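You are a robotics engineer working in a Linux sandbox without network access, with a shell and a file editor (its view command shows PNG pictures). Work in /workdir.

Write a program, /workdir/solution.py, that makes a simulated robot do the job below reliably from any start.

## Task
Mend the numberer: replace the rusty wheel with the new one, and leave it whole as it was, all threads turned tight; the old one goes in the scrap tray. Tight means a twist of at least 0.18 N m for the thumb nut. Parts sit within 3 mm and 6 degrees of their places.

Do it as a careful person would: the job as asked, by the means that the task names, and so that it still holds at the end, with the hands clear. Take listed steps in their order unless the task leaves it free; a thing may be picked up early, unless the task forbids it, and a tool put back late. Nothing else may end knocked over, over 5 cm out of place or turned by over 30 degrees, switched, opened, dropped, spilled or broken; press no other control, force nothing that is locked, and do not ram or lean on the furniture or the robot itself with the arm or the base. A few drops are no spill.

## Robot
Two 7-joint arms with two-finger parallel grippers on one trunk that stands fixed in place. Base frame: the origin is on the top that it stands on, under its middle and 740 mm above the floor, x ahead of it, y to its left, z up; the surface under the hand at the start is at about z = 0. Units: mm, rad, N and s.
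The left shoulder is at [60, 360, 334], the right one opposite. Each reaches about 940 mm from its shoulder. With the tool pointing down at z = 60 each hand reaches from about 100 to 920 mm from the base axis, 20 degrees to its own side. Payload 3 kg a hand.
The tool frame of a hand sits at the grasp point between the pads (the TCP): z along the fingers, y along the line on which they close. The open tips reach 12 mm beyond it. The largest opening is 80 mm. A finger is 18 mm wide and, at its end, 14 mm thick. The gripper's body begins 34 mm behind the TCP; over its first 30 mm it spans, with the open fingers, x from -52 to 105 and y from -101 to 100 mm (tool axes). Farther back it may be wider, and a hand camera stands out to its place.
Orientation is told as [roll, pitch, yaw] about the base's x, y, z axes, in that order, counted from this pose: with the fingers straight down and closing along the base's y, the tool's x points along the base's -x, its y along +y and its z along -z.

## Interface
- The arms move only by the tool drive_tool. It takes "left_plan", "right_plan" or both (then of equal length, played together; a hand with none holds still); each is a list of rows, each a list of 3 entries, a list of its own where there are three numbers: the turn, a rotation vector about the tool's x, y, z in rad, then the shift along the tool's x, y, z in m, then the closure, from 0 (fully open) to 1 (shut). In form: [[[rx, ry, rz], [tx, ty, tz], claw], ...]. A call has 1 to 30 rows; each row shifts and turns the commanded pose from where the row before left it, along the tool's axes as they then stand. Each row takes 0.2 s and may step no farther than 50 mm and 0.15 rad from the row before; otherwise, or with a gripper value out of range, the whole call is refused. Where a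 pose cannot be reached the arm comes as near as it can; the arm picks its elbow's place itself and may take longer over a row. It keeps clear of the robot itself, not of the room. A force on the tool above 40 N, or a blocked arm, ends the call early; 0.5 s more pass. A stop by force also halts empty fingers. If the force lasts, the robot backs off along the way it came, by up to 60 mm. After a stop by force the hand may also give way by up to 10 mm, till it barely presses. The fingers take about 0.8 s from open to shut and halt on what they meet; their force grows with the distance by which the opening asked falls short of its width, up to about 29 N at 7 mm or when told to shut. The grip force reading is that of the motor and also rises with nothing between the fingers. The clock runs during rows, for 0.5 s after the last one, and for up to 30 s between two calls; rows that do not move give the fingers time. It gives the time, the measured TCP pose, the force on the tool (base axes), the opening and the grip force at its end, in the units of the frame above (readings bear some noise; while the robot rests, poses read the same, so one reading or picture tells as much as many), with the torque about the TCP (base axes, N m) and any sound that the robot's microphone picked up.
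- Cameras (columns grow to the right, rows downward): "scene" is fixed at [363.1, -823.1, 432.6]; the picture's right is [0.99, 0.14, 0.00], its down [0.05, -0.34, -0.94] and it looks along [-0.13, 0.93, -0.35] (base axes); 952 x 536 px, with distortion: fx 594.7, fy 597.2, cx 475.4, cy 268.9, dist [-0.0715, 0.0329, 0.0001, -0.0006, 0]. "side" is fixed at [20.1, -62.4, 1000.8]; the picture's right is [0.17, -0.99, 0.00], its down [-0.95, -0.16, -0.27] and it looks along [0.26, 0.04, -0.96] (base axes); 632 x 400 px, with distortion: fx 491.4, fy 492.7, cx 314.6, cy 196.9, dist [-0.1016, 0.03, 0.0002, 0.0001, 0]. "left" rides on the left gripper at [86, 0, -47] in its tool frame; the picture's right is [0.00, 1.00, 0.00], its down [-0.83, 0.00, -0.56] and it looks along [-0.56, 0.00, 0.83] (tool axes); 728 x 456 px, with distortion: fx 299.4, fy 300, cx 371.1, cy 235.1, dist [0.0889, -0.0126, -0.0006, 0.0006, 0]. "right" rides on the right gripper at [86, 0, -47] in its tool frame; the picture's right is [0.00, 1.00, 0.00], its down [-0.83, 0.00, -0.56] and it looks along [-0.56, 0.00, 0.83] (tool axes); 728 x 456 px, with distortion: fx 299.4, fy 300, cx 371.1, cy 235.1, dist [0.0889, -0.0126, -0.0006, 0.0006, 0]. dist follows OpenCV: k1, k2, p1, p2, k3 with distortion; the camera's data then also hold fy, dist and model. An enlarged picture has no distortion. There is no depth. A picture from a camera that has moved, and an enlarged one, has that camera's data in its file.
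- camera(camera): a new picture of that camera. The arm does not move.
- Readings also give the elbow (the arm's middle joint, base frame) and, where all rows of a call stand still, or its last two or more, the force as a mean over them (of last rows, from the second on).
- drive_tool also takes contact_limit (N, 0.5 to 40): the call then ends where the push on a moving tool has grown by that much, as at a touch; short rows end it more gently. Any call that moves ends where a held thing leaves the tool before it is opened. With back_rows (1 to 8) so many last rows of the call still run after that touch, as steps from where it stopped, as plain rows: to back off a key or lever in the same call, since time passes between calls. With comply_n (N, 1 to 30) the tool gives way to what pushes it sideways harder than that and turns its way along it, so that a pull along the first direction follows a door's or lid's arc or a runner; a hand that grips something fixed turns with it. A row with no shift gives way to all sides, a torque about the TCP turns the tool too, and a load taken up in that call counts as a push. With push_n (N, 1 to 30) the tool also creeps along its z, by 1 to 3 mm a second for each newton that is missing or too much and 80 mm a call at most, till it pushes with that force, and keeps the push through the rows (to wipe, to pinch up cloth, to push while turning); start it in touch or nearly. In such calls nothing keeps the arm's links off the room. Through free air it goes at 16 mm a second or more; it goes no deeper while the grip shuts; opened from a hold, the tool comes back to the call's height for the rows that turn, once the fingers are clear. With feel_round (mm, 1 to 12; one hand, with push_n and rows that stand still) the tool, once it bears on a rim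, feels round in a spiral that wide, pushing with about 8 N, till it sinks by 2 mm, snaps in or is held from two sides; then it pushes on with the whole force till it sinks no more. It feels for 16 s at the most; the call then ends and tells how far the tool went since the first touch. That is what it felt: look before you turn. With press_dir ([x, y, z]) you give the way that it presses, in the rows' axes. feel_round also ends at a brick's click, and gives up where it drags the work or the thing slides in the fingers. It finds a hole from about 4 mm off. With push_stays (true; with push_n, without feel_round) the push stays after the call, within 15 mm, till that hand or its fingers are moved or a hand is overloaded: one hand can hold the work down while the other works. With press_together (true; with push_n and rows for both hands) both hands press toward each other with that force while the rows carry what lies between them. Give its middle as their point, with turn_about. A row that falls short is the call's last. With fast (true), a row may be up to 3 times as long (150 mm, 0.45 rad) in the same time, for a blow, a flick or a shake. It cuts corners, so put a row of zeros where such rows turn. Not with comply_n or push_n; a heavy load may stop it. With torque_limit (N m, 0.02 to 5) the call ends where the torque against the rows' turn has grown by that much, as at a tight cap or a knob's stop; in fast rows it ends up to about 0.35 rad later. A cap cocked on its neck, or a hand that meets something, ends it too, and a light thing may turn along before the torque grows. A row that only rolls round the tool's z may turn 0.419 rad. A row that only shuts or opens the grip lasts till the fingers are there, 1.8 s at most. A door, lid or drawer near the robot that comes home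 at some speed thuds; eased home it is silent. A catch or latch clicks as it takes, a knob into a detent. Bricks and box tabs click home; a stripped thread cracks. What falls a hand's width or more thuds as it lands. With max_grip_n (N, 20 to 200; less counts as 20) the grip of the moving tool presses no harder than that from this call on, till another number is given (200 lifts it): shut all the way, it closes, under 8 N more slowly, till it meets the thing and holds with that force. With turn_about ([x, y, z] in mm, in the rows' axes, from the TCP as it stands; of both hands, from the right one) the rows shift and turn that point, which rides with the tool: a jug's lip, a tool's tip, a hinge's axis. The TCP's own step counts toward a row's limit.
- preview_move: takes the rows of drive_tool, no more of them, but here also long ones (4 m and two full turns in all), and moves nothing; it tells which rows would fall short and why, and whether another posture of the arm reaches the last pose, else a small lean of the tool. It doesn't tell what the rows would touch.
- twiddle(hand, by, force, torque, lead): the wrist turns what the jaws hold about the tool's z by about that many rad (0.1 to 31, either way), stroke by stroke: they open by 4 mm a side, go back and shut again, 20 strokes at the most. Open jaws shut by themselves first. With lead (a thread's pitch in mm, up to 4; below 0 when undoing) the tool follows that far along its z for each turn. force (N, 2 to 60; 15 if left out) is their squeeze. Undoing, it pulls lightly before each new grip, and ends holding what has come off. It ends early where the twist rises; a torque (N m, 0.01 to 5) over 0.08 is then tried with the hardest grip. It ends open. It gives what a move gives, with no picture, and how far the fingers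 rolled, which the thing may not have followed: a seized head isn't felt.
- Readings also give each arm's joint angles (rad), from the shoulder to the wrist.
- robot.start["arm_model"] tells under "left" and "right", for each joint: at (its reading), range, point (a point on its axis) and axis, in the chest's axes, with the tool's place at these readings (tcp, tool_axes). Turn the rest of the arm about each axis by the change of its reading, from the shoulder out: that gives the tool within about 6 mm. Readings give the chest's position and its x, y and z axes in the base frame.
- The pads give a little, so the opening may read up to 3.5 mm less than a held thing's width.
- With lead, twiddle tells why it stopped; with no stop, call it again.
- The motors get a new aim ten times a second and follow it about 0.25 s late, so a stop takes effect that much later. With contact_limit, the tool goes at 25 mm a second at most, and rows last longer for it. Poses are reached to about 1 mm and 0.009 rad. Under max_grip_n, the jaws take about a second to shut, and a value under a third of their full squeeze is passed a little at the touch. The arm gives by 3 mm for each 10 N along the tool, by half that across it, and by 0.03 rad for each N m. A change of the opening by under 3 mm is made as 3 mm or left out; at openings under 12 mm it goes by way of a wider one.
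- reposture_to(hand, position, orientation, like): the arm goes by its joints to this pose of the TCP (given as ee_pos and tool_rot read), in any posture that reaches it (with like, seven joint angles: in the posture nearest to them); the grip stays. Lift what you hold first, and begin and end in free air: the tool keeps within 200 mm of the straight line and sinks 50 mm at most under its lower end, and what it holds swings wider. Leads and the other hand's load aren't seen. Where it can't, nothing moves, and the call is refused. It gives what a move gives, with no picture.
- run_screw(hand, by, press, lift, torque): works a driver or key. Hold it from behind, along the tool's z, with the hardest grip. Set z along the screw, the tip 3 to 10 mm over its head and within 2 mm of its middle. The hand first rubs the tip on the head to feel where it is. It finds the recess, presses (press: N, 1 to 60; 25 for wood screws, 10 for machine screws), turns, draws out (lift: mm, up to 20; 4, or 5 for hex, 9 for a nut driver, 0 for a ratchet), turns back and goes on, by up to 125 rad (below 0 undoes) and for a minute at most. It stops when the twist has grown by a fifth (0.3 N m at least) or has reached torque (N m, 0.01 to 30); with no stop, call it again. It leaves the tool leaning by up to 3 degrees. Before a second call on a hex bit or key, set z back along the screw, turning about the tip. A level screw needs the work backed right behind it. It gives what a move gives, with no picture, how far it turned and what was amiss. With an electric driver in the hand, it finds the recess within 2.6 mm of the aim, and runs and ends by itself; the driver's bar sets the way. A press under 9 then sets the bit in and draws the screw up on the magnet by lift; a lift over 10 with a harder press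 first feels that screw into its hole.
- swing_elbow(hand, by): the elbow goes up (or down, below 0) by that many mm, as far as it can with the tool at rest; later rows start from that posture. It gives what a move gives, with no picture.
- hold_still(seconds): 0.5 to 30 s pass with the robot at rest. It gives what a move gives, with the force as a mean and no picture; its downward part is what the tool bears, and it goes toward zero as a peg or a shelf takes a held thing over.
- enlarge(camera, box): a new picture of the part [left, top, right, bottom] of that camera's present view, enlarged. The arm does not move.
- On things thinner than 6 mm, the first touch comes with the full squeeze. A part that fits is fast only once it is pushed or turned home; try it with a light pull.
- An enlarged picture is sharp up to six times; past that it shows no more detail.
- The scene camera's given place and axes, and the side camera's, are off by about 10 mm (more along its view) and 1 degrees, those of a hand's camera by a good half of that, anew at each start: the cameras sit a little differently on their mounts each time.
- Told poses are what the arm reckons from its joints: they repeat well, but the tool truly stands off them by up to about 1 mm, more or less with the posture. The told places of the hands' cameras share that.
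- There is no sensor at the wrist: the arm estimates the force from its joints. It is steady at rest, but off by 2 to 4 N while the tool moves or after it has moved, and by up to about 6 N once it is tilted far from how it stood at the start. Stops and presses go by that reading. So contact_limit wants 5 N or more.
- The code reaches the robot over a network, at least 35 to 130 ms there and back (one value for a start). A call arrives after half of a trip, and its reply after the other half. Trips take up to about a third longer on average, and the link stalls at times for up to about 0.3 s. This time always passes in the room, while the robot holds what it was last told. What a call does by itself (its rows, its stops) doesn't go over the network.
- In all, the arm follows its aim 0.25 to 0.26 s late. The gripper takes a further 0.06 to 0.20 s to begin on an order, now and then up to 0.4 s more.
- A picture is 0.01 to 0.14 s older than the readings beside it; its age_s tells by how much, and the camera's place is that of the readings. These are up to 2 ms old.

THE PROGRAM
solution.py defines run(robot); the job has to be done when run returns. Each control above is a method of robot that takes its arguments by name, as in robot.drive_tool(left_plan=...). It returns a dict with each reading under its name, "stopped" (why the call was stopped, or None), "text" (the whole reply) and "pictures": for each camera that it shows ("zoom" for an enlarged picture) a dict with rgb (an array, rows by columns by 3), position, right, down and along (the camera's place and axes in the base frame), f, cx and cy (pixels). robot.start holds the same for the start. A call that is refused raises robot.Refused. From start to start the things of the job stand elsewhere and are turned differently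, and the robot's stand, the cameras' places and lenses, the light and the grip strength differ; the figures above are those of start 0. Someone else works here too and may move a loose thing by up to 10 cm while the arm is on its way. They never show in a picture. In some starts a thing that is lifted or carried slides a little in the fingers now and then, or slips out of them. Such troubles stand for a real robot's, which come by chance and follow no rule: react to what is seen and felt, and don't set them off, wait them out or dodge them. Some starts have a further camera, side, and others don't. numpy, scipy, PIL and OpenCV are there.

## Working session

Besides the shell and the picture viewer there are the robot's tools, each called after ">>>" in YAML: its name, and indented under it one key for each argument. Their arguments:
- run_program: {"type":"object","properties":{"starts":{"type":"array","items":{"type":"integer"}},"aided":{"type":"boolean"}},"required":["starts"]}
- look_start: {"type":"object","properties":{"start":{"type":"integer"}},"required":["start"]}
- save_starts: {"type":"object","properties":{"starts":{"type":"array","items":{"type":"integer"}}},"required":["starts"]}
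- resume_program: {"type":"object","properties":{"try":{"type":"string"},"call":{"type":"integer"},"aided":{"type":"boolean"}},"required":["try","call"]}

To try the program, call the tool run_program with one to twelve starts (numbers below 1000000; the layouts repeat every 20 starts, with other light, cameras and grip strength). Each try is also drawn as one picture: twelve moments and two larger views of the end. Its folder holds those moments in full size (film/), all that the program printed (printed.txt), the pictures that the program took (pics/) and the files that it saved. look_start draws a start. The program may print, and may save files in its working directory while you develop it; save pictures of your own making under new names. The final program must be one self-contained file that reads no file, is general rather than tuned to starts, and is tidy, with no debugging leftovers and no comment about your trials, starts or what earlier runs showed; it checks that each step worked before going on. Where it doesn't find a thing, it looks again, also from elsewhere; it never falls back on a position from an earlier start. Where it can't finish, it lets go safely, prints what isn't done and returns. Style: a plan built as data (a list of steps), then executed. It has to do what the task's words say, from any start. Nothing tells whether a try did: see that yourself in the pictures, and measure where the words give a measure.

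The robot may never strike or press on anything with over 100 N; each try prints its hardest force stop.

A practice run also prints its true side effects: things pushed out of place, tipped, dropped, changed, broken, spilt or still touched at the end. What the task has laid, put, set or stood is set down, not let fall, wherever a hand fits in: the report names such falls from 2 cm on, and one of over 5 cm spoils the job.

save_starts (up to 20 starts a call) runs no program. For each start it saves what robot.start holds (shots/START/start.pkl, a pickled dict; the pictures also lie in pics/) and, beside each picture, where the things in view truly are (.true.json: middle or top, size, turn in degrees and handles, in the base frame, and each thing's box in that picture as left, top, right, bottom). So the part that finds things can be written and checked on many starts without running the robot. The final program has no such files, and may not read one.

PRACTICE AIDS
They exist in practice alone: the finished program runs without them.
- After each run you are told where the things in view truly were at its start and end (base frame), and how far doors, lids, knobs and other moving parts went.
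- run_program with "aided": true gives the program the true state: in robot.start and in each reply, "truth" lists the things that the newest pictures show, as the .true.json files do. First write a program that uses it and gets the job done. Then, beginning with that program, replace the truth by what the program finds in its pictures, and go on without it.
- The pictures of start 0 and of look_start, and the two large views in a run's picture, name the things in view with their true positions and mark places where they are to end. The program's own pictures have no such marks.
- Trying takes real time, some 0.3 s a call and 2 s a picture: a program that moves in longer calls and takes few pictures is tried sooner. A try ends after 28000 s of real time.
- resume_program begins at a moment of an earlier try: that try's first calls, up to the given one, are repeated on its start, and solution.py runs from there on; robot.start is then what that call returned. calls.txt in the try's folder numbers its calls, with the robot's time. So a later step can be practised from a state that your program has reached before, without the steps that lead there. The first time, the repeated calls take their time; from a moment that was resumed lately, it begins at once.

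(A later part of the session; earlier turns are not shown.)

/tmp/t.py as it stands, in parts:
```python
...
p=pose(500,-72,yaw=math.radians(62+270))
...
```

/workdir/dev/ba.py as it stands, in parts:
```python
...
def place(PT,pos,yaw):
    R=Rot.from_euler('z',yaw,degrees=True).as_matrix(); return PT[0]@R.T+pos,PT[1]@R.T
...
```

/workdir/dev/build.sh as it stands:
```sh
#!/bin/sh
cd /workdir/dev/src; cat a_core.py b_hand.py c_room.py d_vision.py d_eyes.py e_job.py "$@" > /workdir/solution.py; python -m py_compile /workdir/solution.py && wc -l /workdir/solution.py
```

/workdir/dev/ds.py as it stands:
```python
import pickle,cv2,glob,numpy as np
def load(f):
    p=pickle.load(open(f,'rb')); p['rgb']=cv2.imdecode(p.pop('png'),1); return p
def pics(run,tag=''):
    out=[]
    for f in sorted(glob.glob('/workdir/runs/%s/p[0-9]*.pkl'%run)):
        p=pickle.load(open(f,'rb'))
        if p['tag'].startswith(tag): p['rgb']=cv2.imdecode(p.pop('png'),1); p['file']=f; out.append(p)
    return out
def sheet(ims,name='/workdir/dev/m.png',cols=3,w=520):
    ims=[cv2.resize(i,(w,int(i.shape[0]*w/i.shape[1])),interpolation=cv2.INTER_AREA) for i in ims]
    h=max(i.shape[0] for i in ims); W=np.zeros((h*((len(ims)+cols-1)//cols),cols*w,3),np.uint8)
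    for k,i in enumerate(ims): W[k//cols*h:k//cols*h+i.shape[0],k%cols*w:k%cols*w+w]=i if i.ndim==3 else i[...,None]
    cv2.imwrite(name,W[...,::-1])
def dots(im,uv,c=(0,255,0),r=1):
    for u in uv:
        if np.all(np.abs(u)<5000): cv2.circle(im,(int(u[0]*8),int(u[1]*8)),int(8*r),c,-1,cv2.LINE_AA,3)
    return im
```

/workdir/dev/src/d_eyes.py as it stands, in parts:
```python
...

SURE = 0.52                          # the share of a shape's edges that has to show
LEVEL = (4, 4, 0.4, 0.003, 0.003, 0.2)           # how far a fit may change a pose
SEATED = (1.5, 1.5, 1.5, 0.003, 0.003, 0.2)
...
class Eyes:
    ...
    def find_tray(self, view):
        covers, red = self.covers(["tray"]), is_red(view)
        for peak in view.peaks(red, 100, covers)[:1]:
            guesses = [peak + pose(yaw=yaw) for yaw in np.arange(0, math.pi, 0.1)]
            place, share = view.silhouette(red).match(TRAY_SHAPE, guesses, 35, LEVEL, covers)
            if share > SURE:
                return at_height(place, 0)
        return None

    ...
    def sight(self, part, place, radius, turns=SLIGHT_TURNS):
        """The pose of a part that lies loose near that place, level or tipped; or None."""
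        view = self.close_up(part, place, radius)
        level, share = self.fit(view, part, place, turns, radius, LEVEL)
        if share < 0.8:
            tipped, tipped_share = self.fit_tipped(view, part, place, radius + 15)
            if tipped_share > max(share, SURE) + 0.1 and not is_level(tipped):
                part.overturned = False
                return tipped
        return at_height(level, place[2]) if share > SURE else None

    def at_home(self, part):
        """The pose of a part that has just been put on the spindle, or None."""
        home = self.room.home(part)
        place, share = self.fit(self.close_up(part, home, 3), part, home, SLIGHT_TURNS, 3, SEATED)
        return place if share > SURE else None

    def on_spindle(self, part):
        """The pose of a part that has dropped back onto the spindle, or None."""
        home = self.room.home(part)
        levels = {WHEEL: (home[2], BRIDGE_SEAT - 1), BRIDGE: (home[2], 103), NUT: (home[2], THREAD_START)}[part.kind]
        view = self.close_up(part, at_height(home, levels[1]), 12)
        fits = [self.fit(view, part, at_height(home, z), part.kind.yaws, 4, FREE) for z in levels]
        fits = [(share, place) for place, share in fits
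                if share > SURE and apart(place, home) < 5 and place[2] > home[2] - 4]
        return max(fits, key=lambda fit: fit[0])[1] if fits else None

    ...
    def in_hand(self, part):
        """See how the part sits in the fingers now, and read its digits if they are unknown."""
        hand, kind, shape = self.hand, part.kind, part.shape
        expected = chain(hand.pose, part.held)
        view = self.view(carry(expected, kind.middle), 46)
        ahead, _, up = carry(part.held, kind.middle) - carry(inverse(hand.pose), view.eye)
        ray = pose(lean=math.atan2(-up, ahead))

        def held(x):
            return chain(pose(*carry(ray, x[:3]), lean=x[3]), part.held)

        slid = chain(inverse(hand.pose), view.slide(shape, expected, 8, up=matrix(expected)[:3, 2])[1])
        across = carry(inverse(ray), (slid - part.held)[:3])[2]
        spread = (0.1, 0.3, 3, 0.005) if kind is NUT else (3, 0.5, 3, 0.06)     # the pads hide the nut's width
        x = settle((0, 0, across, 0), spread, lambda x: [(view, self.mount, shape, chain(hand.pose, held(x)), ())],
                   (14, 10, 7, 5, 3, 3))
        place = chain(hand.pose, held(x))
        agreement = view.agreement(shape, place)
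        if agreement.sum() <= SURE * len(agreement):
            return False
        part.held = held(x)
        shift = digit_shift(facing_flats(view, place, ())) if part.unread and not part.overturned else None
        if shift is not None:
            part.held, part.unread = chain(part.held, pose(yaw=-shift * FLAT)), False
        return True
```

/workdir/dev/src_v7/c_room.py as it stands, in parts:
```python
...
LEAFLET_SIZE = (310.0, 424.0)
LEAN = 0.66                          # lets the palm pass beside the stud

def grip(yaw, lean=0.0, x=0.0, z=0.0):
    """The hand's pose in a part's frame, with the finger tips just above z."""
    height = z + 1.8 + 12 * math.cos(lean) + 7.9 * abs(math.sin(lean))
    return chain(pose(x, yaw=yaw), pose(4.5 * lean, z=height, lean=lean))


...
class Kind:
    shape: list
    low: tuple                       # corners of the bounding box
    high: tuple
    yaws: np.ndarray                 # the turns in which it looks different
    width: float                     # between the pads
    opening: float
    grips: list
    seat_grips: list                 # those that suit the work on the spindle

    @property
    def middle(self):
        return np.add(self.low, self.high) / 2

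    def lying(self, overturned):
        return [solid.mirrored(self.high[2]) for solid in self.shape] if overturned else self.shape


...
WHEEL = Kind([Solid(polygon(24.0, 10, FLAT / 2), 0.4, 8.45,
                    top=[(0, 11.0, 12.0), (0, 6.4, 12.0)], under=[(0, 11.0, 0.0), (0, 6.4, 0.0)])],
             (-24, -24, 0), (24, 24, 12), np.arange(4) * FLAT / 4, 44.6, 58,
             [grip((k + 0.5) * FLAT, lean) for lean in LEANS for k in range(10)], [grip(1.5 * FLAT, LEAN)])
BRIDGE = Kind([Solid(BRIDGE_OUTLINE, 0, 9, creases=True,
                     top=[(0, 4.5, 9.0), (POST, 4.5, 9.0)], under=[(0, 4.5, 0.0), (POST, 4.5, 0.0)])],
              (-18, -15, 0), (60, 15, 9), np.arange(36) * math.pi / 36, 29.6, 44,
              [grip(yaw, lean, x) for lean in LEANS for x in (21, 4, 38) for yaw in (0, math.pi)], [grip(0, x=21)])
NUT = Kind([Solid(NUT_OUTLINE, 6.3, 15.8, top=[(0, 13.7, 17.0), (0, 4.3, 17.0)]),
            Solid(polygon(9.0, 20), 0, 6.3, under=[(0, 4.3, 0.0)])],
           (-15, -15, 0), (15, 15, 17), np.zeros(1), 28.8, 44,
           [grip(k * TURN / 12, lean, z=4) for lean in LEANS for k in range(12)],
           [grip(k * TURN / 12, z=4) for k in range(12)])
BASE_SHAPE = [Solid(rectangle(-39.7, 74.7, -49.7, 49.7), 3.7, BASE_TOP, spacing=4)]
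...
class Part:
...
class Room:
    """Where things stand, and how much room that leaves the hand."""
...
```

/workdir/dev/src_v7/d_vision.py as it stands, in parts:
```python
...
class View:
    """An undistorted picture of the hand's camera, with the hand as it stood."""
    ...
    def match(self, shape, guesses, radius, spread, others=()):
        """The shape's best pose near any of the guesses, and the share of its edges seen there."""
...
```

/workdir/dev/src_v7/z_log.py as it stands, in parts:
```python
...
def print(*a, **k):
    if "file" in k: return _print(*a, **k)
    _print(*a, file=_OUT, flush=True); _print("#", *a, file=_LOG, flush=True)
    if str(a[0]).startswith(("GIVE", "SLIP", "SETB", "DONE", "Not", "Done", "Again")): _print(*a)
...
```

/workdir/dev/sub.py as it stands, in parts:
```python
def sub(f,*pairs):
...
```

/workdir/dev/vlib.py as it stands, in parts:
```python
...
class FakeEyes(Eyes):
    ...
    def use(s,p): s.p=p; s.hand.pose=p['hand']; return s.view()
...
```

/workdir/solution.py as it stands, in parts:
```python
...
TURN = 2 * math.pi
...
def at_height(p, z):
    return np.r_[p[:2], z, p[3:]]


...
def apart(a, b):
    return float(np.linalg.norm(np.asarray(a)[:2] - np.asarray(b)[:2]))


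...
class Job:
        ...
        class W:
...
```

>>> run_program:
  starts: [81,82,83,84,85,86,87,88,89,90,91,93]
  aided: true

```text
start 81: the program ran to its end; ended at 852 s after 390 calls; force stops 0; side effects: none; picture: runs/042_start81/film.png
truly, at the start (base frame, mm): wheel middle [335.0, -75.0, 36.0], turned -90.0 degrees; wheel middle [335.0, -75.0, 48.0], turned -90.0 degrees; wheel middle [179.0, -102.0, 6.0], turned -23.0 degrees; wheel middle [335.0, -75.0, 72.0], turned -90.0 degrees; wheel middle [335.0, -75.0, 84.0], turned -90.0 degrees; brass bridge middle [356.0, -75.0, 96.0], turned -90.0 degrees; thumb nut middle [335.0, -75.0, 108.0], turned -90.0 degrees; rusty wheel middle [335.0, -75.0, 60.0], turned -90.0 degrees; scrap tray top [398.0, 217.0, 4.0], turned -128.0 degrees; numberer leaflet middle [615.0, 9.0, 133.0], turned -91.0 degrees; scrap tray middle [398.0, 217.0, 16.0], turned -128.0 degrees
truly, at the end (base frame, mm): wheel middle [335.0, -75.0, 36.0], turned -90.0 degrees; wheel middle [335.0, -75.0, 48.0], turned -90.0 degrees; wheel middle [335.0, -75.0, 60.0], turned -90.0 degrees; wheel middle [335.0, -75.0, 72.0], turned -90.0 degrees; wheel middle [335.0, -75.0, 84.0], turned -90.0 degrees; brass bridge middle [356.0, -75.0, 96.0], turned -90.0 degrees; thumb nut middle [335.0, -75.0, 108.0], turned -27.0 degrees; rusty wheel middle [396.0, 219.0, 10.0], turned -36.0 degrees; scrap tray top [398.0, 217.0, 4.0], turned -128.0 degrees; numberer leaflet middle [615.0, 9.0, 133.0], turned -91.0 degrees; scrap tray middle [398.0, 217.0, 16.0], turned -128.0 degrees
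Again, as the bridge has left the fingers.
Done: the numberer is mended and the rusty wheel lies in the scrap tray.

start 82: the program ran to its end; ended at 791 s after 348 calls; force stops 0; side effects: none; picture: runs/042_start82/film.png
truly, at the start (base frame, mm): wheel middle [335.0, -75.0, 36.0], turned -90.0 degrees; wheel middle [335.0, -75.0, 48.0], turned -90.0 degrees; wheel middle [289.0, -205.0, 6.0], turned -162.0 degrees; wheel middle [335.0, -75.0, 72.0], turned -90.0 degrees; wheel middle [335.0, -75.0, 84.0], turned -90.0 degrees; brass bridge middle [356.0, -75.0, 96.0], turned -90.0 degrees; thumb nut middle [335.0, -75.0, 108.0], turned -90.0 degrees; rusty wheel middle [335.0, -75.0, 60.0], turned -90.0 degrees; scrap tray top [234.0, 200.0, 4.0], turned -118.0 degrees; numberer leaflet middle [577.0, 29.0, 133.0], turned -80.0 degrees; scrap tray middle [234.0, 200.0, 16.0], turned -118.0 degrees
truly, at the end (base frame, mm): wheel middle [335.0, -75.0, 36.0], turned -90.0 degrees; wheel middle [335.0, -75.0, 48.0], turned -90.0 degrees; wheel middle [335.0, -75.0, 60.0], turned -90.0 degrees; wheel middle [335.0, -75.0, 72.0], turned -90.0 degrees; wheel middle [335.0, -75.0, 84.0], turned -90.0 degrees; brass bridge middle [356.0, -75.0, 96.0], turned -90.0 degrees; thumb nut middle [335.0, -75.0, 108.0], turned -115.0 degrees; rusty wheel middle [241.0, 198.0, 10.0], turned -7.0 degrees; scrap tray top [234.0, 200.0, 4.0], turned -118.0 degrees; numberer leaflet middle [577.0, 29.0, 133.0], turned -80.0 degrees; scrap tray middle [234.0, 200.0, 16.0], turned -118.0 degrees
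Done: the numberer is mended and the rusty wheel lies in the scrap tray.

start 83: the program ran to its end; ended at 931 s after 433 calls; force stops 1, the hardest at 40 N; side effects: none; picture: runs/042_start83/film.png
truly, at the start (base frame, mm): wheel middle [385.0, -75.0, 36.0], turned -90.0 degrees; wheel middle [385.0, -75.0, 48.0], turned -90.0 degrees; wheel middle [500.0, -72.0, 6.0], turned 62.0 degrees; wheel middle [385.0, -75.0, 72.0], turned -90.0 degrees; wheel middle [385.0, -75.0, 84.0], turned -90.0 degrees; brass bridge middle [406.0, -75.0, 96.0], turned -90.0 degrees; thumb nut middle [385.0, -75.0, 108.0], turned -90.0 degrees; rusty wheel middle [385.0, -75.0, 60.0], turned -90.0 degrees; scrap tray top [469.0, 200.0, 4.0], turned -92.0 degrees; numberer leaflet middle [659.0, -55.0, 133.0], turned -94.0 degrees; scrap tray middle [469.0, 200.0, 16.0], turned -92.0 degrees
truly, at the end (base frame, mm): wheel middle [385.0, -75.0, 36.0], turned -90.0 degrees; wheel middle [385.0, -75.0, 48.0], turned -90.0 degrees; wheel middle [385.0, -76.0, 60.0], turned -90.0 degrees; wheel middle [385.0, -75.0, 72.0], turned -90.0 degrees; wheel middle [385.0, -75.0, 84.0], turned -90.0 degrees; brass bridge middle [406.0, -75.0, 96.0], turned -90.0 degrees; thumb nut middle [385.0, -75.0, 108.0], turned 42.0 degrees; rusty wheel middle [467.0, 200.0, 10.0], turned 8.0 degrees; scrap tray top [469.0, 200.0, 4.0], turned -92.0 degrees; numberer leaflet middle [659.0, -55.0, 133.0], turned -94.0 degrees; scrap tray middle [469.0, 200.0, 16.0], turned -92.0 degrees
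Again, as the thumb nut has left the fingers.
Again, as the wheel 5 has left the fingers.
Again, as the wheel 5 has left the fingers.
Done: the numberer is mended and the rusty wheel lies in the scrap tray.

start 84: the program ran to its end; ended at 806 s after 349 calls; force stops 0; side effects: none; picture: runs/042_start84/film.png
truly, at the start (base frame, mm): wheel middle [335.0, -75.0, 36.0], turned -90.0 degrees; wheel middle [335.0, -75.0, 48.0], turned -90.0 degrees; wheel middle [159.0, -87.0, 6.0], turned -33.0 degrees; wheel middle [335.0, -75.0, 72.0], turned -90.0 degrees; wheel middle [335.0, -75.0, 84.0], turned -90.0 degrees; brass bridge middle [356.0, -75.0, 96.0], turned -90.0 degrees; thumb nut middle [335.0, -75.0, 108.0], turned -90.0 degrees; rusty wheel middle [335.0, -75.0, 60.0], turned -90.0 degrees; scrap tray top [253.0, 229.0, 4.0], turned -118.0 degrees; numberer leaflet middle [585.0, -65.0, 133.0], turned -81.0 degrees
truly, at the end (base frame, mm): wheel middle [335.0, -75.0, 36.0], turned -90.0 degrees; wheel middle [335.0, -75.0, 48.0], turned -90.0 degrees; wheel middle [335.0, -75.0, 60.0], turned -90.0 degrees; wheel middle [335.0, -75.0, 72.0], turned -90.0 degrees; wheel middle [335.0, -75.0, 84.0], turned -90.0 degrees; brass bridge middle [357.0, -75.0, 96.0], turned -90.0 degrees; thumb nut middle [335.0, -75.0, 108.0], turned -33.0 degrees; rusty wheel middle [261.0, 225.0, 10.0], turned -7.0 degrees; scrap tray top [253.0, 229.0, 4.0], turned -118.0 degrees; numberer leaflet middle [585.0, -65.0, 133.0], turned -81.0 degrees; scrap tray middle [253.0, 229.0, 16.0], turned -118.0 degrees
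Done: the numberer is mended and the rusty wheel lies in the scrap tray.

start 85: the program ran to its end; ended at 920 s after 406 calls; force stops 0; side effects: none; picture: runs/042_start85/film.png
truly, at the start (base frame, mm): wheel middle [385.0, -75.0, 36.0], turned -90.0 degrees; wheel middle [385.0, -75.0, 48.0], turned -90.0 degrees; wheel middle [229.0, -129.0, 6.0], turned 16.0 degrees; wheel middle [385.0, -75.0, 72.0], turned -90.0 degrees; wheel middle [385.0, -75.0, 84.0], turned -90.0 degrees; brass bridge middle [406.0, -75.0, 96.0], turned -90.0 degrees; thumb nut middle [385.0, -75.0, 108.0], turned -90.0 degrees; rusty wheel middle [385.0, -75.0, 60.0], turned -90.0 degrees; scrap tray top [486.0, 193.0, 4.0], turned -53.0 degrees; scrap tray middle [486.0, 193.0, 16.0], turned -53.0 degrees; numberer leaflet middle [660.0, -145.0, 133.0], turned -93.0 degrees
truly, at the end (base frame, mm): wheel middle [385.0, -75.0, 36.0], turned -90.0 degrees; wheel middle [385.0, -75.0, 48.0], turned -90.0 degrees; wheel middle [385.0, -75.0, 60.0], turned -90.0 degrees; wheel middle [385.0, -75.0, 72.0], turned -90.0 degrees; wheel middle [385.0, -76.0, 84.0], turned -90.0 degrees; brass bridge middle [406.0, -75.0, 96.0], turned -90.0 degrees; thumb nut middle [385.0, -75.0, 108.0], turned 149.0 degrees; rusty wheel middle [488.0, 195.0, 10.0], turned -78.0 degrees; scrap tray top [486.0, 193.0, 4.0], turned -53.0 degrees; scrap tray middle [486.0, 193.0, 16.0], turned -53.0 degrees; numberer leaflet middle [660.0, -145.0, 133.0], turned -93.0 degrees
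Again, as the wheel 4 has left the fingers.
Again, as the wheel 4 is not where it was.
Done: the numberer is mended and the rusty wheel lies in the scrap tray.

start 86: the program ran to its end; ended at 829 s after 371 calls; force stops 0; side effects: none; picture: runs/042_start86/film.png
truly, at the start (base frame, mm): wheel middle [335.0, -75.0, 36.0], turned -90.0 degrees; wheel middle [335.0, -75.0, 48.0], turned -90.0 degrees; wheel middle [256.0, -203.0, 6.0], turned 120.0 degrees; wheel middle [335.0, -75.0, 72.0], turned -90.0 degrees; wheel middle [335.0, -75.0, 84.0], turned -90.0 degrees; brass bridge middle [356.0, -75.0, 96.0], turned -90.0 degrees; thumb nut middle [335.0, -75.0, 108.0], turned -90.0 degrees; rusty wheel middle [335.0, -75.0, 60.0], turned -90.0 degrees; scrap tray top [266.0, 165.0, 4.0], turned -107.0 degrees; numberer leaflet middle [576.0, -57.0, 133.0], turned -79.0 degrees
truly, at the end (base frame, mm): wheel middle [335.0, -75.0, 36.0], turned -90.0 degrees; wheel middle [335.0, -75.0, 48.0], turned -90.0 degrees; wheel middle [335.0, -75.0, 60.0], turned -90.0 degrees; wheel middle [335.0, -75.0, 72.0], turned -90.0 degrees; wheel middle [335.0, -75.0, 84.0], turned -90.0 degrees; brass bridge middle [357.0, -75.0, 96.0], turned -90.0 degrees; thumb nut middle [335.0, -75.0, 108.0], turned -111.0 degrees; rusty wheel middle [265.0, 167.0, 10.0], turned -7.0 degrees; scrap tray top [266.0, 165.0, 4.0], turned -107.0 degrees; numberer leaflet middle [576.0, -57.0, 133.0], turned -79.0 degrees; scrap tray middle [266.0, 165.0, 16.0], turned -107.0 degrees
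Done: the numberer is mended and the rusty wheel lies in the scrap tray.

start 87: the program ran to its end; ended at 1105 s after 434 calls; force stops 0; side effects: none; picture: runs/042_start87/film.png
truly, at the start (base frame, mm): wheel middle [335.0, -75.0, 36.0], turned -90.0 degrees; wheel middle [335.0, -75.0, 48.0], turned -90.0 degrees; wheel middle [270.0, -228.0, 6.0], turned 45.0 degrees; wheel middle [335.0, -75.0, 72.0], turned -90.0 degrees; wheel middle [335.0, -75.0, 84.0], turned -90.0 degrees; brass bridge middle [356.0, -75.0, 96.0], turned -90.0 degrees; thumb nut middle [335.0, -75.0, 108.0], turned -90.0 degrees; rusty wheel middle [335.0, -75.0, 60.0], turned -90.0 degrees; scrap tray top [217.0, 212.0, 4.0], turned -87.0 degrees; numberer leaflet middle [571.0, -116.0, 133.0], turned -95.0 degrees
truly, at the end (base frame, mm): wheel middle [335.0, -75.0, 36.0], turned -90.0 degrees; wheel middle [335.0, -75.0, 48.0], turned -90.0 degrees; wheel middle [335.0, -75.0, 60.0], turned -90.0 degrees; wheel middle [335.0, -75.0, 72.0], turned -90.0 degrees; wheel middle [335.0, -75.0, 84.0], turned -90.0 degrees; brass bridge middle [356.0, -75.0, 96.0], turned -90.0 degrees; thumb nut middle [335.0, -75.0, 108.0], turned -146.0 degrees; scrap tray top [217.0, 212.0, 4.0], turned -87.0 degrees; numberer leaflet middle [571.0, -116.0, 133.0], turned -95.0 degrees; scrap tray middle [217.0, 212.0, 16.0], turned -87.0 degrees
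Again, as the wheel 4 has left the fingers.
Again, as the bridge has left the fingers.
Done: the numberer is mended and the rusty wheel lies in the scrap tray.

start 88: the program ran to its end; ended at 1167 s after 608 calls; force stops 0; side effects: none; picture: runs/042_start88/film.png
truly, at the start (base frame, mm): wheel middle [285.0, -75.0, 36.0], turned -90.0 degrees; wheel middle [285.0, -75.0, 48.0], turned -90.0 degrees; wheel middle [298.0, -181.0, 6.0], turned 133.0 degrees; wheel middle [285.0, -75.0, 72.0], turned -90.0 degrees; wheel middle [285.0, -75.0, 84.0], turned -90.0 degrees; brass bridge middle [306.0, -75.0, 96.0], turned -90.0 degrees; thumb nut middle [285.0, -75.0, 108.0], turned -90.0 degrees; rusty wheel middle [285.0, -75.0, 60.0], turned -90.0 degrees; scrap tray top [247.0, 258.0, 4.0], turned -93.0 degrees; numberer leaflet middle [569.0, -19.0, 133.0], turned -88.0 degrees
truly, at the end (base frame, mm): wheel middle [285.0, -75.0, 36.0], turned -90.0 degrees; wheel middle [285.0, -75.0, 48.0], turned -90.0 degrees; wheel middle [285.0, -75.0, 60.0], turned -90.0 degrees; wheel middle [285.0, -75.0, 72.0], turned -90.0 degrees; wheel middle [285.0, -75.0, 84.0], turned -90.0 degrees; brass bridge middle [307.0, -75.0, 96.0], turned -90.0 degrees; thumb nut middle [285.0, -75.0, 108.0], turned -114.0 degrees; rusty wheel middle [257.0, 258.0, 10.0], turned 22.0 degrees; scrap tray top [247.0, 258.0, 4.0], turned -93.0 degrees; numberer leaflet middle [569.0, -19.0, 133.0], turned -88.0 degrees; scrap tray middle [247.0, 258.0, 16.0], turned -93.0 degrees
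Again, as the new wheel has left the fingers.
Again, as the wheel 5 has left the fingers.
Done: the numberer is mended and the rusty wheel lies in the scrap tray.

start 89: the program ran to its end; ended at 798 s after 351 calls; force stops 0; side effects: none; picture: runs/042_start89/film.png
truly, at the start (base frame, mm): wheel middle [385.0, -75.0, 36.0], turned -90.0 degrees; wheel middle [385.0, -75.0, 48.0], turned -90.0 degrees; wheel middle [420.0, -253.0, 6.0], turned 101.0 degrees; wheel middle [385.0, -75.0, 72.0], turned -90.0 degrees; wheel middle [385.0, -75.0, 84.0], turned -90.0 degrees; brass bridge middle [406.0, -75.0, 96.0], turned -90.0 degrees; thumb nut middle [385.0, -75.0, 108.0], turned -90.0 degrees; rusty wheel middle [385.0, -75.0, 60.0], turned -90.0 degrees; scrap tray top [307.0, 196.0, 4.0], turned -72.0 degrees; numberer leaflet middle [635.0, -61.0, 133.0], turned -83.0 degrees
truly, at the end (base frame, mm): wheel middle [385.0, -75.0, 36.0], turned -90.0 degrees; wheel middle [385.0, -75.0, 48.0], turned -90.0 degrees; wheel middle [385.0, -75.0, 60.0], turned -90.0 degrees; wheel middle [385.0, -75.0, 72.0], turned -90.0 degrees; wheel middle [385.0, -75.0, 84.0], turned -90.0 degrees; brass bridge middle [407.0, -75.0, 96.0], turned -90.0 degrees; thumb nut middle [385.0, -75.0, 108.0], turned 93.0 degrees; rusty wheel middle [309.0, 201.0, 10.0], turned -93.0 degrees; scrap tray top [307.0, 196.0, 4.0], turned -72.0 degrees; numberer leaflet middle [635.0, -61.0, 133.0], turned -83.0 degrees; scrap tray middle [307.0, 196.0, 16.0], turned -72.0 degrees
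Done: the numberer is mended and the rusty wheel lies in the scrap tray.

start 90: the program ran to its end; ended at 959 s after 442 calls; force stops 0; side effects: none; picture: runs/042_start90/film.png
truly, at the start (base frame, mm): wheel middle [335.0, -75.0, 36.0], turned -90.0 degrees; wheel middle [335.0, -75.0, 48.0], turned -90.0 degrees; wheel middle [199.0, -150.0, 6.0], turned 82.0 degrees; wheel middle [335.0, -75.0, 72.0], turned -90.0 degrees; wheel middle [335.0, -75.0, 84.0], turned -90.0 degrees; brass bridge middle [356.0, -75.0, 96.0], turned -90.0 degrees; thumb nut middle [335.0, -75.0, 108.0], turned -90.0 degrees; rusty wheel middle [335.0, -75.0, 60.0], turned -90.0 degrees; scrap tray top [336.0, 218.0, 4.0], turned -122.0 degrees; numberer leaflet middle [589.0, -114.0, 133.0], turned -101.0 degrees; scrap tray middle [336.0, 218.0, 16.0], turned -122.0 degrees
truly, at the end (base frame, mm): wheel middle [335.0, -75.0, 36.0], turned -90.0 degrees; wheel middle [335.0, -75.0, 48.0], turned -90.0 degrees; wheel middle [335.0, -75.0, 60.0], turned -89.0 degrees; wheel middle [335.0, -75.0, 72.0], turned -90.0 degrees; wheel middle [335.0, -76.0, 84.0], turned -90.0 degrees; brass bridge middle [356.0, -75.0, 96.0], turned -90.0 degrees; thumb nut middle [335.0, -75.0, 108.0], turned -25.0 degrees; rusty wheel middle [332.0, 221.0, 10.0], turned -21.0 degrees; scrap tray top [336.0, 218.0, 4.0], turned -122.0 degrees; numberer leaflet middle [589.0, -114.0, 133.0], turned -101.0 degrees; scrap tray middle [336.0, 218.0, 16.0], turned -122.0 degrees
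Again, as the wheel 4 is not where it was.
Done: the numberer is mended and the rusty wheel lies in the scrap tray.

start 91: the program ran to its end; ended at 945 s after 382 calls; force stops 0; side effects: none; picture: runs/042_start91/film.png
truly, at the start (base frame, mm): wheel middle [385.0, -25.0, 36.0], turned -90.0 degrees; wheel middle [385.0, -25.0, 48.0], turned -90.0 degrees; wheel middle [274.0, -277.0, 6.0], turned 91.0 degrees; wheel middle [385.0, -25.0, 72.0], turned -90.0 degrees; wheel middle [385.0, -25.0, 84.0], turned -90.0 degrees; brass bridge middle [406.0, -25.0, 96.0], turned -90.0 degrees; thumb nut middle [385.0, -25.0, 108.0], turned -90.0 degrees; rusty wheel middle [385.0, -25.0, 60.0], turned -90.0 degrees; scrap tray top [351.0, 306.0, 4.0], turned -90.0 degrees; numberer leaflet middle [582.0, 97.0, 133.0], turned -93.0 degrees; scrap tray middle [351.0, 306.0, 16.0], turned -90.0 degrees
truly, at the end (base frame, mm): wheel middle [385.0, -25.0, 36.0], turned -90.0 degrees; wheel middle [385.0, -25.0, 48.0], turned -90.0 degrees; wheel middle [385.0, -25.0, 60.0], turned -90.0 degrees; wheel middle [385.0, -25.0, 72.0], turned -90.0 degrees; wheel middle [385.0, -25.0, 84.0], turned -90.0 degrees; brass bridge middle [406.0, -25.0, 96.0], turned -90.0 degrees; thumb nut middle [385.0, -25.0, 108.0], turned -33.0 degrees; rusty wheel middle [348.0, 308.0, 10.0], turned 7.0 degrees; scrap tray top [351.0, 306.0, 4.0], turned -90.0 degrees; numberer leaflet middle [582.0, 97.0, 133.0], turned -93.0 degrees; scrap tray middle [351.0, 306.0, 16.0], turned -90.0 degrees
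Again, as the fingers did not close on the thumb nut.
Again, as the thumb nut is not where it was.
Done: the numberer is mended and the rusty wheel lies in the scrap tray.

start 93: the program ran to its end; ended at 774 s after 341 calls; force stops 0; side effects: none; picture: runs/042_start93/film.png
truly, at the start (base frame, mm): wheel middle [385.0, -75.0, 36.0], turned -90.0 degrees; wheel middle [385.0, -75.0, 48.0], turned -90.0 degrees; wheel middle [438.0, -213.0, 6.0], turned -62.0 degrees; wheel middle [385.0, -75.0, 72.0], turned -90.0 degrees; wheel middle [385.0, -75.0, 84.0], turned -90.0 degrees; brass bridge middle [406.0, -75.0, 96.0], turned -90.0 degrees; thumb nut middle [385.0, -75.0, 108.0], turned -90.0 degrees; rusty wheel middle [385.0, -75.0, 60.0], turned -90.0 degrees; scrap tray top [369.0, 265.0, 4.0], turned -69.0 degrees; numberer leaflet middle [608.0, -125.0, 133.0], turned -88.0 degrees; scrap tray middle [369.0, 265.0, 16.0], turned -69.0 degrees
truly, at the end (base frame, mm): wheel middle [385.0, -75.0, 36.0], turned -90.0 degrees; wheel middle [385.0, -75.0, 48.0], turned -90.0 degrees; wheel middle [385.0, -75.0, 60.0], turned -90.0 degrees; wheel middle [385.0, -75.0, 72.0], turned -90.0 degrees; wheel middle [385.0, -75.0, 84.0], turned -90.0 degrees; brass bridge middle [406.0, -75.0, 96.0], turned -90.0 degrees; thumb nut middle [385.0, -75.0, 108.0], turned -86.0 degrees; rusty wheel middle [374.0, 266.0, 10.0], turned -92.0 degrees; scrap tray top [369.0, 265.0, 4.0], turned -69.0 degrees; numberer leaflet middle [608.0, -125.0, 133.0], turned -88.0 degrees; scrap tray middle [369.0, 265.0, 16.0], turned -69.0 degrees
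Done: the numberer is mended and the rusty wheel lies in the scrap tray.
```

```bash
cd /workdir/runs; grep -n -B7 -A1 "passed its limit" 042_start83/moves.txt | cut -c1-140; echo; grep -n -B5 -A6 "did not close" 042_start91/moves.txt | grep -v reposture | cut -c1-130; cd ../dev; python - <<'EOF'
from ds import *
P=[p for p in (pickle.load(open(f,'rb')) for f in sorted(glob.glob('/workdir/runs/042_start87/p[0-9]*.pkl')))]
print([(p['clock'],t['centre']) for p in P for t in p['truth'] if t['name']=='rusty wheel' and 'centre' in t][-2:], P[-1]['clock'])
EOF
for d in ../runs/042*; do grep "twirl" $d/out.txt | tail -1 | cut -c1-170; done | sort | uniq -c
```

```text
103-295.1 reposture [] [334.96 -75.18 150.    -0.    -0.    -0.  ] err [-0.06  0.08  0.1 ] [0. 3. 4.] F [0.5, 1.2, 0.3] w 28.8 E [138. 241. 
104-296.0 reposture [] [284.87 -75.15 150.    -0.    -0.    -0.  ] err [-0.17  0.15 -0.4 ] [0. 3. 4.] F [1.8, 1.1, -0.8] w 28.8 E [121. 251.
105-297.2 drive [] [284.87 -75.15  63.21  -0.    -0.    -0.  ] err [ 0.03  0.35 -0.01] [0. 3. 4.] F [-0.8, 0.2, 0.6] w 28.8 E [150. 194. 600
106-298.1 drive [] [284.87 -75.15  38.21  -0.    -0.    -0.  ] err [ 0.43 -0.25  0.19] [0. 3. 4.] F [0.1, 0.8, 0.1] w 28.8 E [159. 178. 586.
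107-299.5 drive ['contact_limit'] [285.2 -75.2  29.4   0.    0.    0. ] err [0. 0. 0.] [0. 0. 0.] F [-0.5, 1.4, 0.5] w 9.4 E [162. 172. 581.
108-# Again, as the thumb nut has left the fingers.
109-# STEP back_off 299.5
110:300.4 drive [] [285.3 -75.2  29.    0.    0.    0. ] err [0. 0. 0.] [0. 0. 0.] F [-1.3, -0.7, 0.6] w 28.8 E [162. 172. 581.] Q [ 1.07  0
111-304.1 drive [] [285.3 -75.2 180.    0.    0.    0. ] err [ 0.2  0.3 -0.4] [0. 0. 0.] F [0.9, 1.9, -0.8] w 43.7 E [109. 268. 643.] Q [ 1.

397-#    fit [284.94 -75.12   0.09   0.     0.     0.01] 0.59  from [284.9  -75.23   0.    -0.  ]
398-#     fit_tipped (array([282.34, -75.08,  20.71,   2.94,   0.  ,   1.53]), np.float64(0.40016123713272067))
399-605.6 drive [] [284.98 -75.13  52.8    0.     0.     0.01] err [0.02 0.13 0.  ] [-0. -1.  1.] F [1.4, 0.5, 0.8] w 43.5 E [153.
400-609.9 drive ['contact_limit'] [284.95 -75.12  17.8    0.     0.     0.01] err [0.15 0.22 0.7 ] [ 2. -1.  1.] F [-1.2, 0.3, 2.3
401-611.3 drive [] [284.95 -75.12  17.8    0.     0.     0.01] err [0.15 0.22 0.7 ] [ 2. -1.  1.] F [-1.1, 0.3, 2.4] w 0.0 E [164.
402:# Again, as the fingers did not close on the thumb nut.
403-# STEP back_off 611.3
404-612.7 drive [] [284.95 -75.12  17.8    0.     0.     0.01] err [0.15 0.22 0.6 ] [ 2. -1.  1.] F [-1.2, 0.4, 2.5] w 43.5 E [164
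405-616.7 drive [] [284.95 -75.12 180.     0.     0.     0.01] err [-0.05  0.12  0.3 ] [-0. -1.  1.] F [0.6, -0.7, -0.3] w 43.5 E 
406-# STEP fit ('thumb nut', 'loose', '') 616.7
407-# STEP locate ('thumb nut', 'loose', '') 616.7
408-# STEP pick ('thumb nut', 'loose', '') 616.7
[(727.8, [229.0, 213.0, 10.0]), (889.6, [229.0, 213.0, 10.0])] 889.6
     12     twirl the twist at the wrist rose to the torque asked for
```

```bash
cd /workdir/dev; cat > t66.py <<'EOF'
import glob,re,collections,numpy as np,pickle,os
S=collections.defaultdict(list)
for f in sorted(glob.glob('/workdir/runs/03[1-7]*/out.txt')+glob.glob('/workdir/runs/04[12]*/out.txt')):
    L=open(f).read().splitlines(); name='new wheel'
    for i,l in enumerate(L):
        if m:=re.match(r"STEP \w+ \('(.*?)'",l): name=m[1]
        if (m:=re.match(r'\s+pic (\d+) (sight|search|at_home)',l)) and i+1<len(L) and (n:=re.match(r'\s+fit \[(.*?)\] (\S+) (OVER)?.*from \[(.*?)\]',L[i+1])):
            q=np.array(n[1].split(),float); k='nut' if 'nut' in name else 'bridge' if 'bridge' in name else 'wheel'
            p=pickle.load(open(os.path.dirname(f)+'/p%03d.pkl'%int(m[1]),'rb'))
            if not p['truth']: continue
            c=q[:2]+(21*np.array([np.cos(q[5]),np.sin(q[5])]) if k=='bridge' else 0)
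            there=any(k in t['name'] and 'centre' in t and np.linalg.norm(np.array(t['centre'][:2])-c)<5 and min(t['tilt'],180-t['tilt'])<4 for t in p['truth'])
            tag='home' if q[2]>25 else m[2]
            if float(n[2])>0: S[k,tag,there].append((float(n[2]),f.split('/')[3][:13]+':'+m[1]))
for k in sorted(S):
    v=sorted(S[k]); print(k,len(v),np.percentile([x for x,_ in v],[0,5,50,95,100]).round(2),v[:3] if k[2] else v[-3:])
EOF
python t66.py
```

```text
('bridge', 'home', True) 55 [0.84 0.9  0.95 0.96 0.97] [(0.84, '032_start45:43'), (0.87, '035_start61:48'), (0.89, '041_start72:73')]
('bridge', 'search', False) 3 [0.31 0.33 0.51 0.86 0.9 ] [(0.31, '034_start72:18'), (0.51, '042_start81:40'), (0.9, '034_start72:19')]
('bridge', 'search', True) 13 [0.73 0.75 0.81 0.89 0.9 ] [(0.73, '035_start57:46'), (0.77, '035_start58:40'), (0.78, '032_start45:40')]
('bridge', 'sight', True) 130 [0.83 0.85 0.87 0.9  0.91] [(0.83, '034_start59:52'), (0.84, '035_start59:15'), (0.84, '042_start82:16')]
('nut', 'home', True) 57 [0.6  0.63 0.68 0.71 0.73] [(0.6, '042_start91:46'), (0.62, '042_start89:42'), (0.63, '034_start55:80')]
('nut', 'search', False) 177 [0.01 0.06 0.13 0.35 0.37] [(0.35, '036_start72:53'), (0.36, '036_start72:92'), (0.37, '036_start72:185')]
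('nut', 'search', True) 38 [0.57 0.59 0.66 0.72 0.75] [(0.57, '037_start80:24'), (0.59, '031_start12:23'), (0.59, '031_start9:22')]
('nut', 'sight', True) 167 [0.52 0.6  0.66 0.72 0.76] [(0.52, '037_start79:63'), (0.56, '031_start12:59'), (0.56, '031_start12:66')]
('wheel', 'home', True) 172 [0.79 0.82 0.87 0.91 0.93] [(0.79, '037_start80:53'), (0.8, '037_start80:51'), (0.8, '042_start84:30')]
('wheel', 'search', False) 291 [0.01 0.02 0.12 0.43 0.68] [(0.67, '037_start72:123'), (0.67, '037_start72:145'), (0.68, '037_start72:63')]
('wheel', 'search', True) 147 [0.64 0.72 0.91 0.95 0.97] [(0.64, '034_start55:40'), (0.64, '034_start55:50'), (0.67, '034_start55:31')]
('wheel', 'sight', False) 18 [0.02 0.02 0.29 0.36 0.36] [(0.36, '037_start72:100'), (0.36, '037_start72:112'), (0.36, '037_start72:64')]
('wheel', 'sight', True) 625 [0.64 0.75 0.91 0.94 0.97] [(0.64, '034_start55:41'), (0.65, '034_start55:51'), (0.68, '034_start55:54')]
```

```bash
cd /workdir/dev; cat > t67.py <<'EOF'
import glob,re,collections,numpy as np
S=collections.defaultdict(list); H=collections.Counter()
for f in sorted(glob.glob('/workdir/runs/02[4-9]*/out.txt')+glob.glob('/workdir/runs/03[0-7]*/out.txt')+glob.glob('/workdir/runs/04[12]*/out.txt')):
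    L=open(f).read().splitlines(); name='new wheel'
    for i,l in enumerate(L):
        if m:=re.match(r"STEP \w+ \('(.*?)'",l): name=m[1]
        k='nut' if 'nut' in name else 'bridge' if 'bridge' in name else 'wheel'
        if re.match(r'\s+pic (\d+) on_spindle',l): S[k].append(max(float(re.match(r'\s+fit \[(.*?)\] (\S+)',x)[2]) for x in L[i+1:i+3]))
        if m:=re.match(r'\s+in_hand (\w+)',l): H[k,m[1]]+=1
for k in S: print(k,sorted(S[k]))
print(H)
EOF
python t67.py
```

```text
wheel [0.0, 0.0, 0.0, 0.0, 0.0, 0.0, 0.0, 0.26, 0.27, 0.3, 0.6, 0.65, 0.65, 0.66, 0.7, 0.72, 0.72, 0.72, 0.72, 0.72, 0.73, 0.73, 0.74, 0.74, 0.74, 0.74, 0.74, 0.75, 0.75, 0.75, 0.76, 0.76, 0.77, 0.77, 0.78, 0.78, 0.78, 0.79, 0.79, 0.79, 0.81, 0.81, 0.81, 0.81, 0.83, 0.83, 0.83, 0.83, 0.86, 0.87, 0.89]
bridge [0.2, 0.21, 0.22, 0.23, 0.26, 0.27, 0.27, 0.29, 0.29, 0.3, 0.31, 0.31, 0.31, 0.32, 0.33, 0.34, 0.38]
nut [0.0, 0.0, 0.0, 0.0, 0.0, 0.1, 0.11, 0.11, 0.11, 0.11, 0.11, 0.11, 0.12, 0.12, 0.12, 0.13]
Counter({('wheel', 'True'): 742, ('nut', 'True'): 223, ('bridge', 'True'): 176, ('bridge', 'False'): 39, ('nut', 'False'): 16, ('wheel', 'False'): 8})
```

```bash
cd /workdir/runs; for f in 03[4-7]*/out.txt 04[12]*/out.txt; do awk -v f=$f '/^STEP/{s=$2 " " $3 $4} /pic .* in_hand/{p=$2} /in_hand False/{print substr(f,1,11), p, s}' $f; done | tr '\n' ';'; cd ../dev; cat > t68.py <<'EOF'
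from vlib import *
import re
KIND=lambda n: NUT if 'nut' in n else BRIDGE if 'bridge' in n else WHEEL
S={}; ag=View.agreement; last=[0]
def a2(s,*a):
    r=ag(s,*a); last[0]=r.mean() if len(r) else 0; return r
View.agreement=a2
for f in sorted(glob.glob('/workdir/runs/03[5]*/out.txt')+glob.glob('/workdir/runs/04[2]*/out.txt')):
    name=''
    for l in open(f):
        if m:=re.match(r"STEP (\w+) \('(.*?)'",l): step,name=m[1],m[2]
        if (m:=re.match(r'\s+pic (\d+) in_hand',l)) and 'wheel' not in name:
            p=load(os.path.dirname(f)+'/p%03d.pkl'%int(m[1])); part=Part(name,KIND(name),None,'held',held=p['held']); E=FakeEyes(Room([part]),p['mount']); E.use(p); E.in_hand(part)
            S.setdefault((name,step=='park'),[]).append(round(float(last[0]),2))
for k in S: print(k,sorted(S[k]))
EOF
echo; OMP_NUM_THREADS=1 python t68.py
```

```text
034_start72 15 park ('bridge','held',;
('thumb nut', True) [0.61, 0.65, 0.66, 0.66, 0.66, 0.66, 0.68, 0.73, 0.74, 0.76, 0.77, 0.78, 0.78, 0.79, 0.8, 0.8, 0.81, 0.81, 0.85, 0.87]
('bridge', True) [0.81, 0.82, 0.82, 0.83, 0.84, 0.84, 0.84, 0.85, 0.85, 0.86, 0.86, 0.86, 0.86, 0.86, 0.87, 0.87, 0.88, 0.88, 0.9, 0.91, 0.91]
('bridge', False) [0.81, 0.82, 0.83, 0.83, 0.84, 0.84, 0.85, 0.86, 0.86, 0.86, 0.87, 0.87, 0.87, 0.87, 0.87, 0.88, 0.88, 0.89, 0.89, 0.92]
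('thumb nut', False) [0.65, 0.7, 0.71, 0.72, 0.73, 0.73, 0.73, 0.76, 0.77, 0.77, 0.78, 0.8, 0.81, 0.82, 0.83, 0.83, 0.84, 0.85, 0.85, 0.88]
```

```bash
cd /workdir/dev; python - <<'EOF'
from sub import sub
sub('c_room.py',
("LEAN = 0.66 ","SURE = 0.52                          # the share of a shape's edges that has to show in a picture\nLEAN = 0.66 "),
("    seat_grips: list                 # those that suit the work on the spindle\n","    seat_grips: list                 # those that suit the work on the spindle\n    sure: float = SURE\n"),
("           [grip(k * TURN / 12, z=4) for k in range(12)])","           [grip(k * TURN / 12, z=4) for k in range(12)], sure=0.45)      # its shape leaves out the knurls"))
sub('d_eyes.py',
("SURE = 0.52                          # the share of a shape's edges that has to show\n",""),
("        if share > SURE:\n            part.overturned","        if share > kind.sure:\n            part.overturned"),
("return at_height(level, place[2]) if share > SURE else None","return at_height(level, place[2]) if share > part.kind.sure else None"),
("return place if share > SURE else None","return place if share > part.kind.sure else None"),
("if share > SURE and apart(place, home)","if share > part.kind.sure and apart(place, home)"),
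("agreement.sum() <= SURE * len","agreement.sum() <= kind.sure * len"))
EOF
./build.sh; awk 'length>120' /workdir/solution.py; grep -n "SURE" /workdir/solution.py | cut -c1-110; grep -n "open(\|pickle\|truth\|print(" /workdir/solution.py; python - <<'EOF'
import ast,re,collections
s=open('/workdir/solution.py').read(); t=ast.parse(s); W=collections.Counter(re.findall(r'\w+',s))
names=[n.name for n in ast.walk(t) if isinstance(n,(ast.FunctionDef,ast.ClassDef))]+[x.id for n in t.body if isinstance(n,ast.Assign) for x in ast.walk(n.targets[0]) if isinstance(x,ast.Name)]+[a.asname or a.name for n in t.body if isinstance(n,(ast.Import,ast.ImportFrom)) for a in n.names]
print('unused',[n for n in names if W[n]<2])
EOF
grep -n "#" /workdir/solution.py | grep -v "# ----" | sed 's/.*# //' | cut -c1-100
```

```text
1647 /workdir/solution.py
375:SURE = 0.52                          # the share of a shape's edges that has to show in a picture
395:    sure: float = SURE
860:                if share > SURE and nut < 0.8 * bridge:
869:            if share > SURE:
904:        if min(shares) < 0.45 or np.mean(shares) < SURE:
984:            if tipped_share > max(share, SURE) + 0.1 and not is_level(tipped):
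1608:                print(f"Again, as {trouble}.")
1616:                print(f"Not done, as {trouble}:", "; ".join(words for words, *_ in plan[number:]))
1647:        print("Done: the numberer is mended and the rusty wheel lies in the scrap tray.")
unused ['run']
from one digit of a wheel to the next
the robot's tool axes in the hand's frame
turns the right shoulder out of the way
a straight wrist would make the elbow swing out
and so would a fully folded right arm
the elbow may fold nearly all the way
poses that the hand has failed to reach
point, direction, the two faces that meet there
where the nut rests before it is turned
from the spindle to the bridge's other support
the share of a shape's edges that has to show in a picture
lets the palm pass beside the stud
corners of the bounding box
the turns in which it looks different
between the pads
those that suit the work on the spindle
its shape leaves out the knurls
its place in the numberer's frame
seated, askew (on the spindle), held, loose, lost or scrapped
in the base frame, when last seen
in the hand's frame
it is not known which digit faces where
it lies on its back; its frame is then on its top
the trunk
the arms' feet
palm
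block opposite the camera
camera
wrist
shift (mm) and turn (mrad) of the camera from its told place
how far a fit may change a pose
its brass can glare white, but only from close by
only its holes tell its ends apart
seen edge on, a part would match any straight line
the pads hide the nut's width
of the left hand
the middle of the wrist's range
N m asked of the wrist, well over the 0.18 needed
the last two: a useless picture
across its axis, it would roll
to be laid down tipped, or the arm would be too cramped
```

```bash
cd /workdir/runs; for s in 81 87; do awk "/bridge has left/{n=1} n&&/STEP (pick|park)/{exit} n" 042_start$s/out.txt | grep -v "fit_tipped\|find_tray\|pic .* search" | cut -c1-105 | head -24; echo; done; cp /workdir/solution.py /workdir/dev/final_v1.py; cp -r /workdir/dev/src /workdir/dev/src_v8
```

```text
Again, as the bridge has left the fingers.
STEP back_off 576.6
STEP fit ('bridge', 'lost', '') 579.5
STEP locate ('bridge', 'lost', '') 579.5
   pic 38 on_spindle
   fit [329.12 -79.7   89.61  -0.04  -0.03   0.17] 0.3  from [334.19 -74.77  91.     0.  ]
   fit [372.29 -82.07 101.63   0.03   0.     2.91] 0.22  from [334.19 -74.77 103.     0.  ]
   pic 39 locate
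   fit [ 440.65 -307.44   -0.17    0.      0.     -2.93] 0.51  from [ 378. -300.    0.    0.]
   fit [ 409.23 -314.03   -0.08    0.      0.      0.21] 0.89  from [ 435. -291.    0.    0.]

Again, as the bridge has left the fingers.
STEP back_off 656.0
STEP fit ('bridge', 'lost', '') 660.7
STEP locate ('bridge', 'lost', '') 660.7
   pic 42 on_spindle
   fit [369.47 -83.51  91.74   0.01  -0.03   2.82] 0.22  from [334.84 -75.01  91.     0.  ]
   fit [372.54 -84.01 105.12   0.21   0.05   2.89] 0.23  from [334.84 -75.01 103.     0.  ]
   pic 43 locate
   fit [ 337.19 -301.95   -0.02    0.      0.      0.15] 0.9  from [ 309. -291.    0.    0.]
```

```bash
cd /workdir/dev; python - <<'EOF'
from sub import sub
sub('c_room.py',
("for yaw in (0, math.pi)], [grip(0, x=21)])","for yaw in (0, math.pi)],\n              [grip(0, x=21)], sure=0.6)     # half its edges still fit when it is shifted lengthwise"))
EOF
./build.sh; awk 'length>120' /workdir/solution.py; cp /workdir/solution.py final_v1.py; rm -r src_v8; cp -r src src_v8; md5sum /workdir/solution.py; grep -c "dev_keep\|truth" /workdir/solution.py
```

```text
1648 /workdir/solution.py
3b35a6abb1d114e9f9180653de4b53f4  /workdir/solution.py
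0
```

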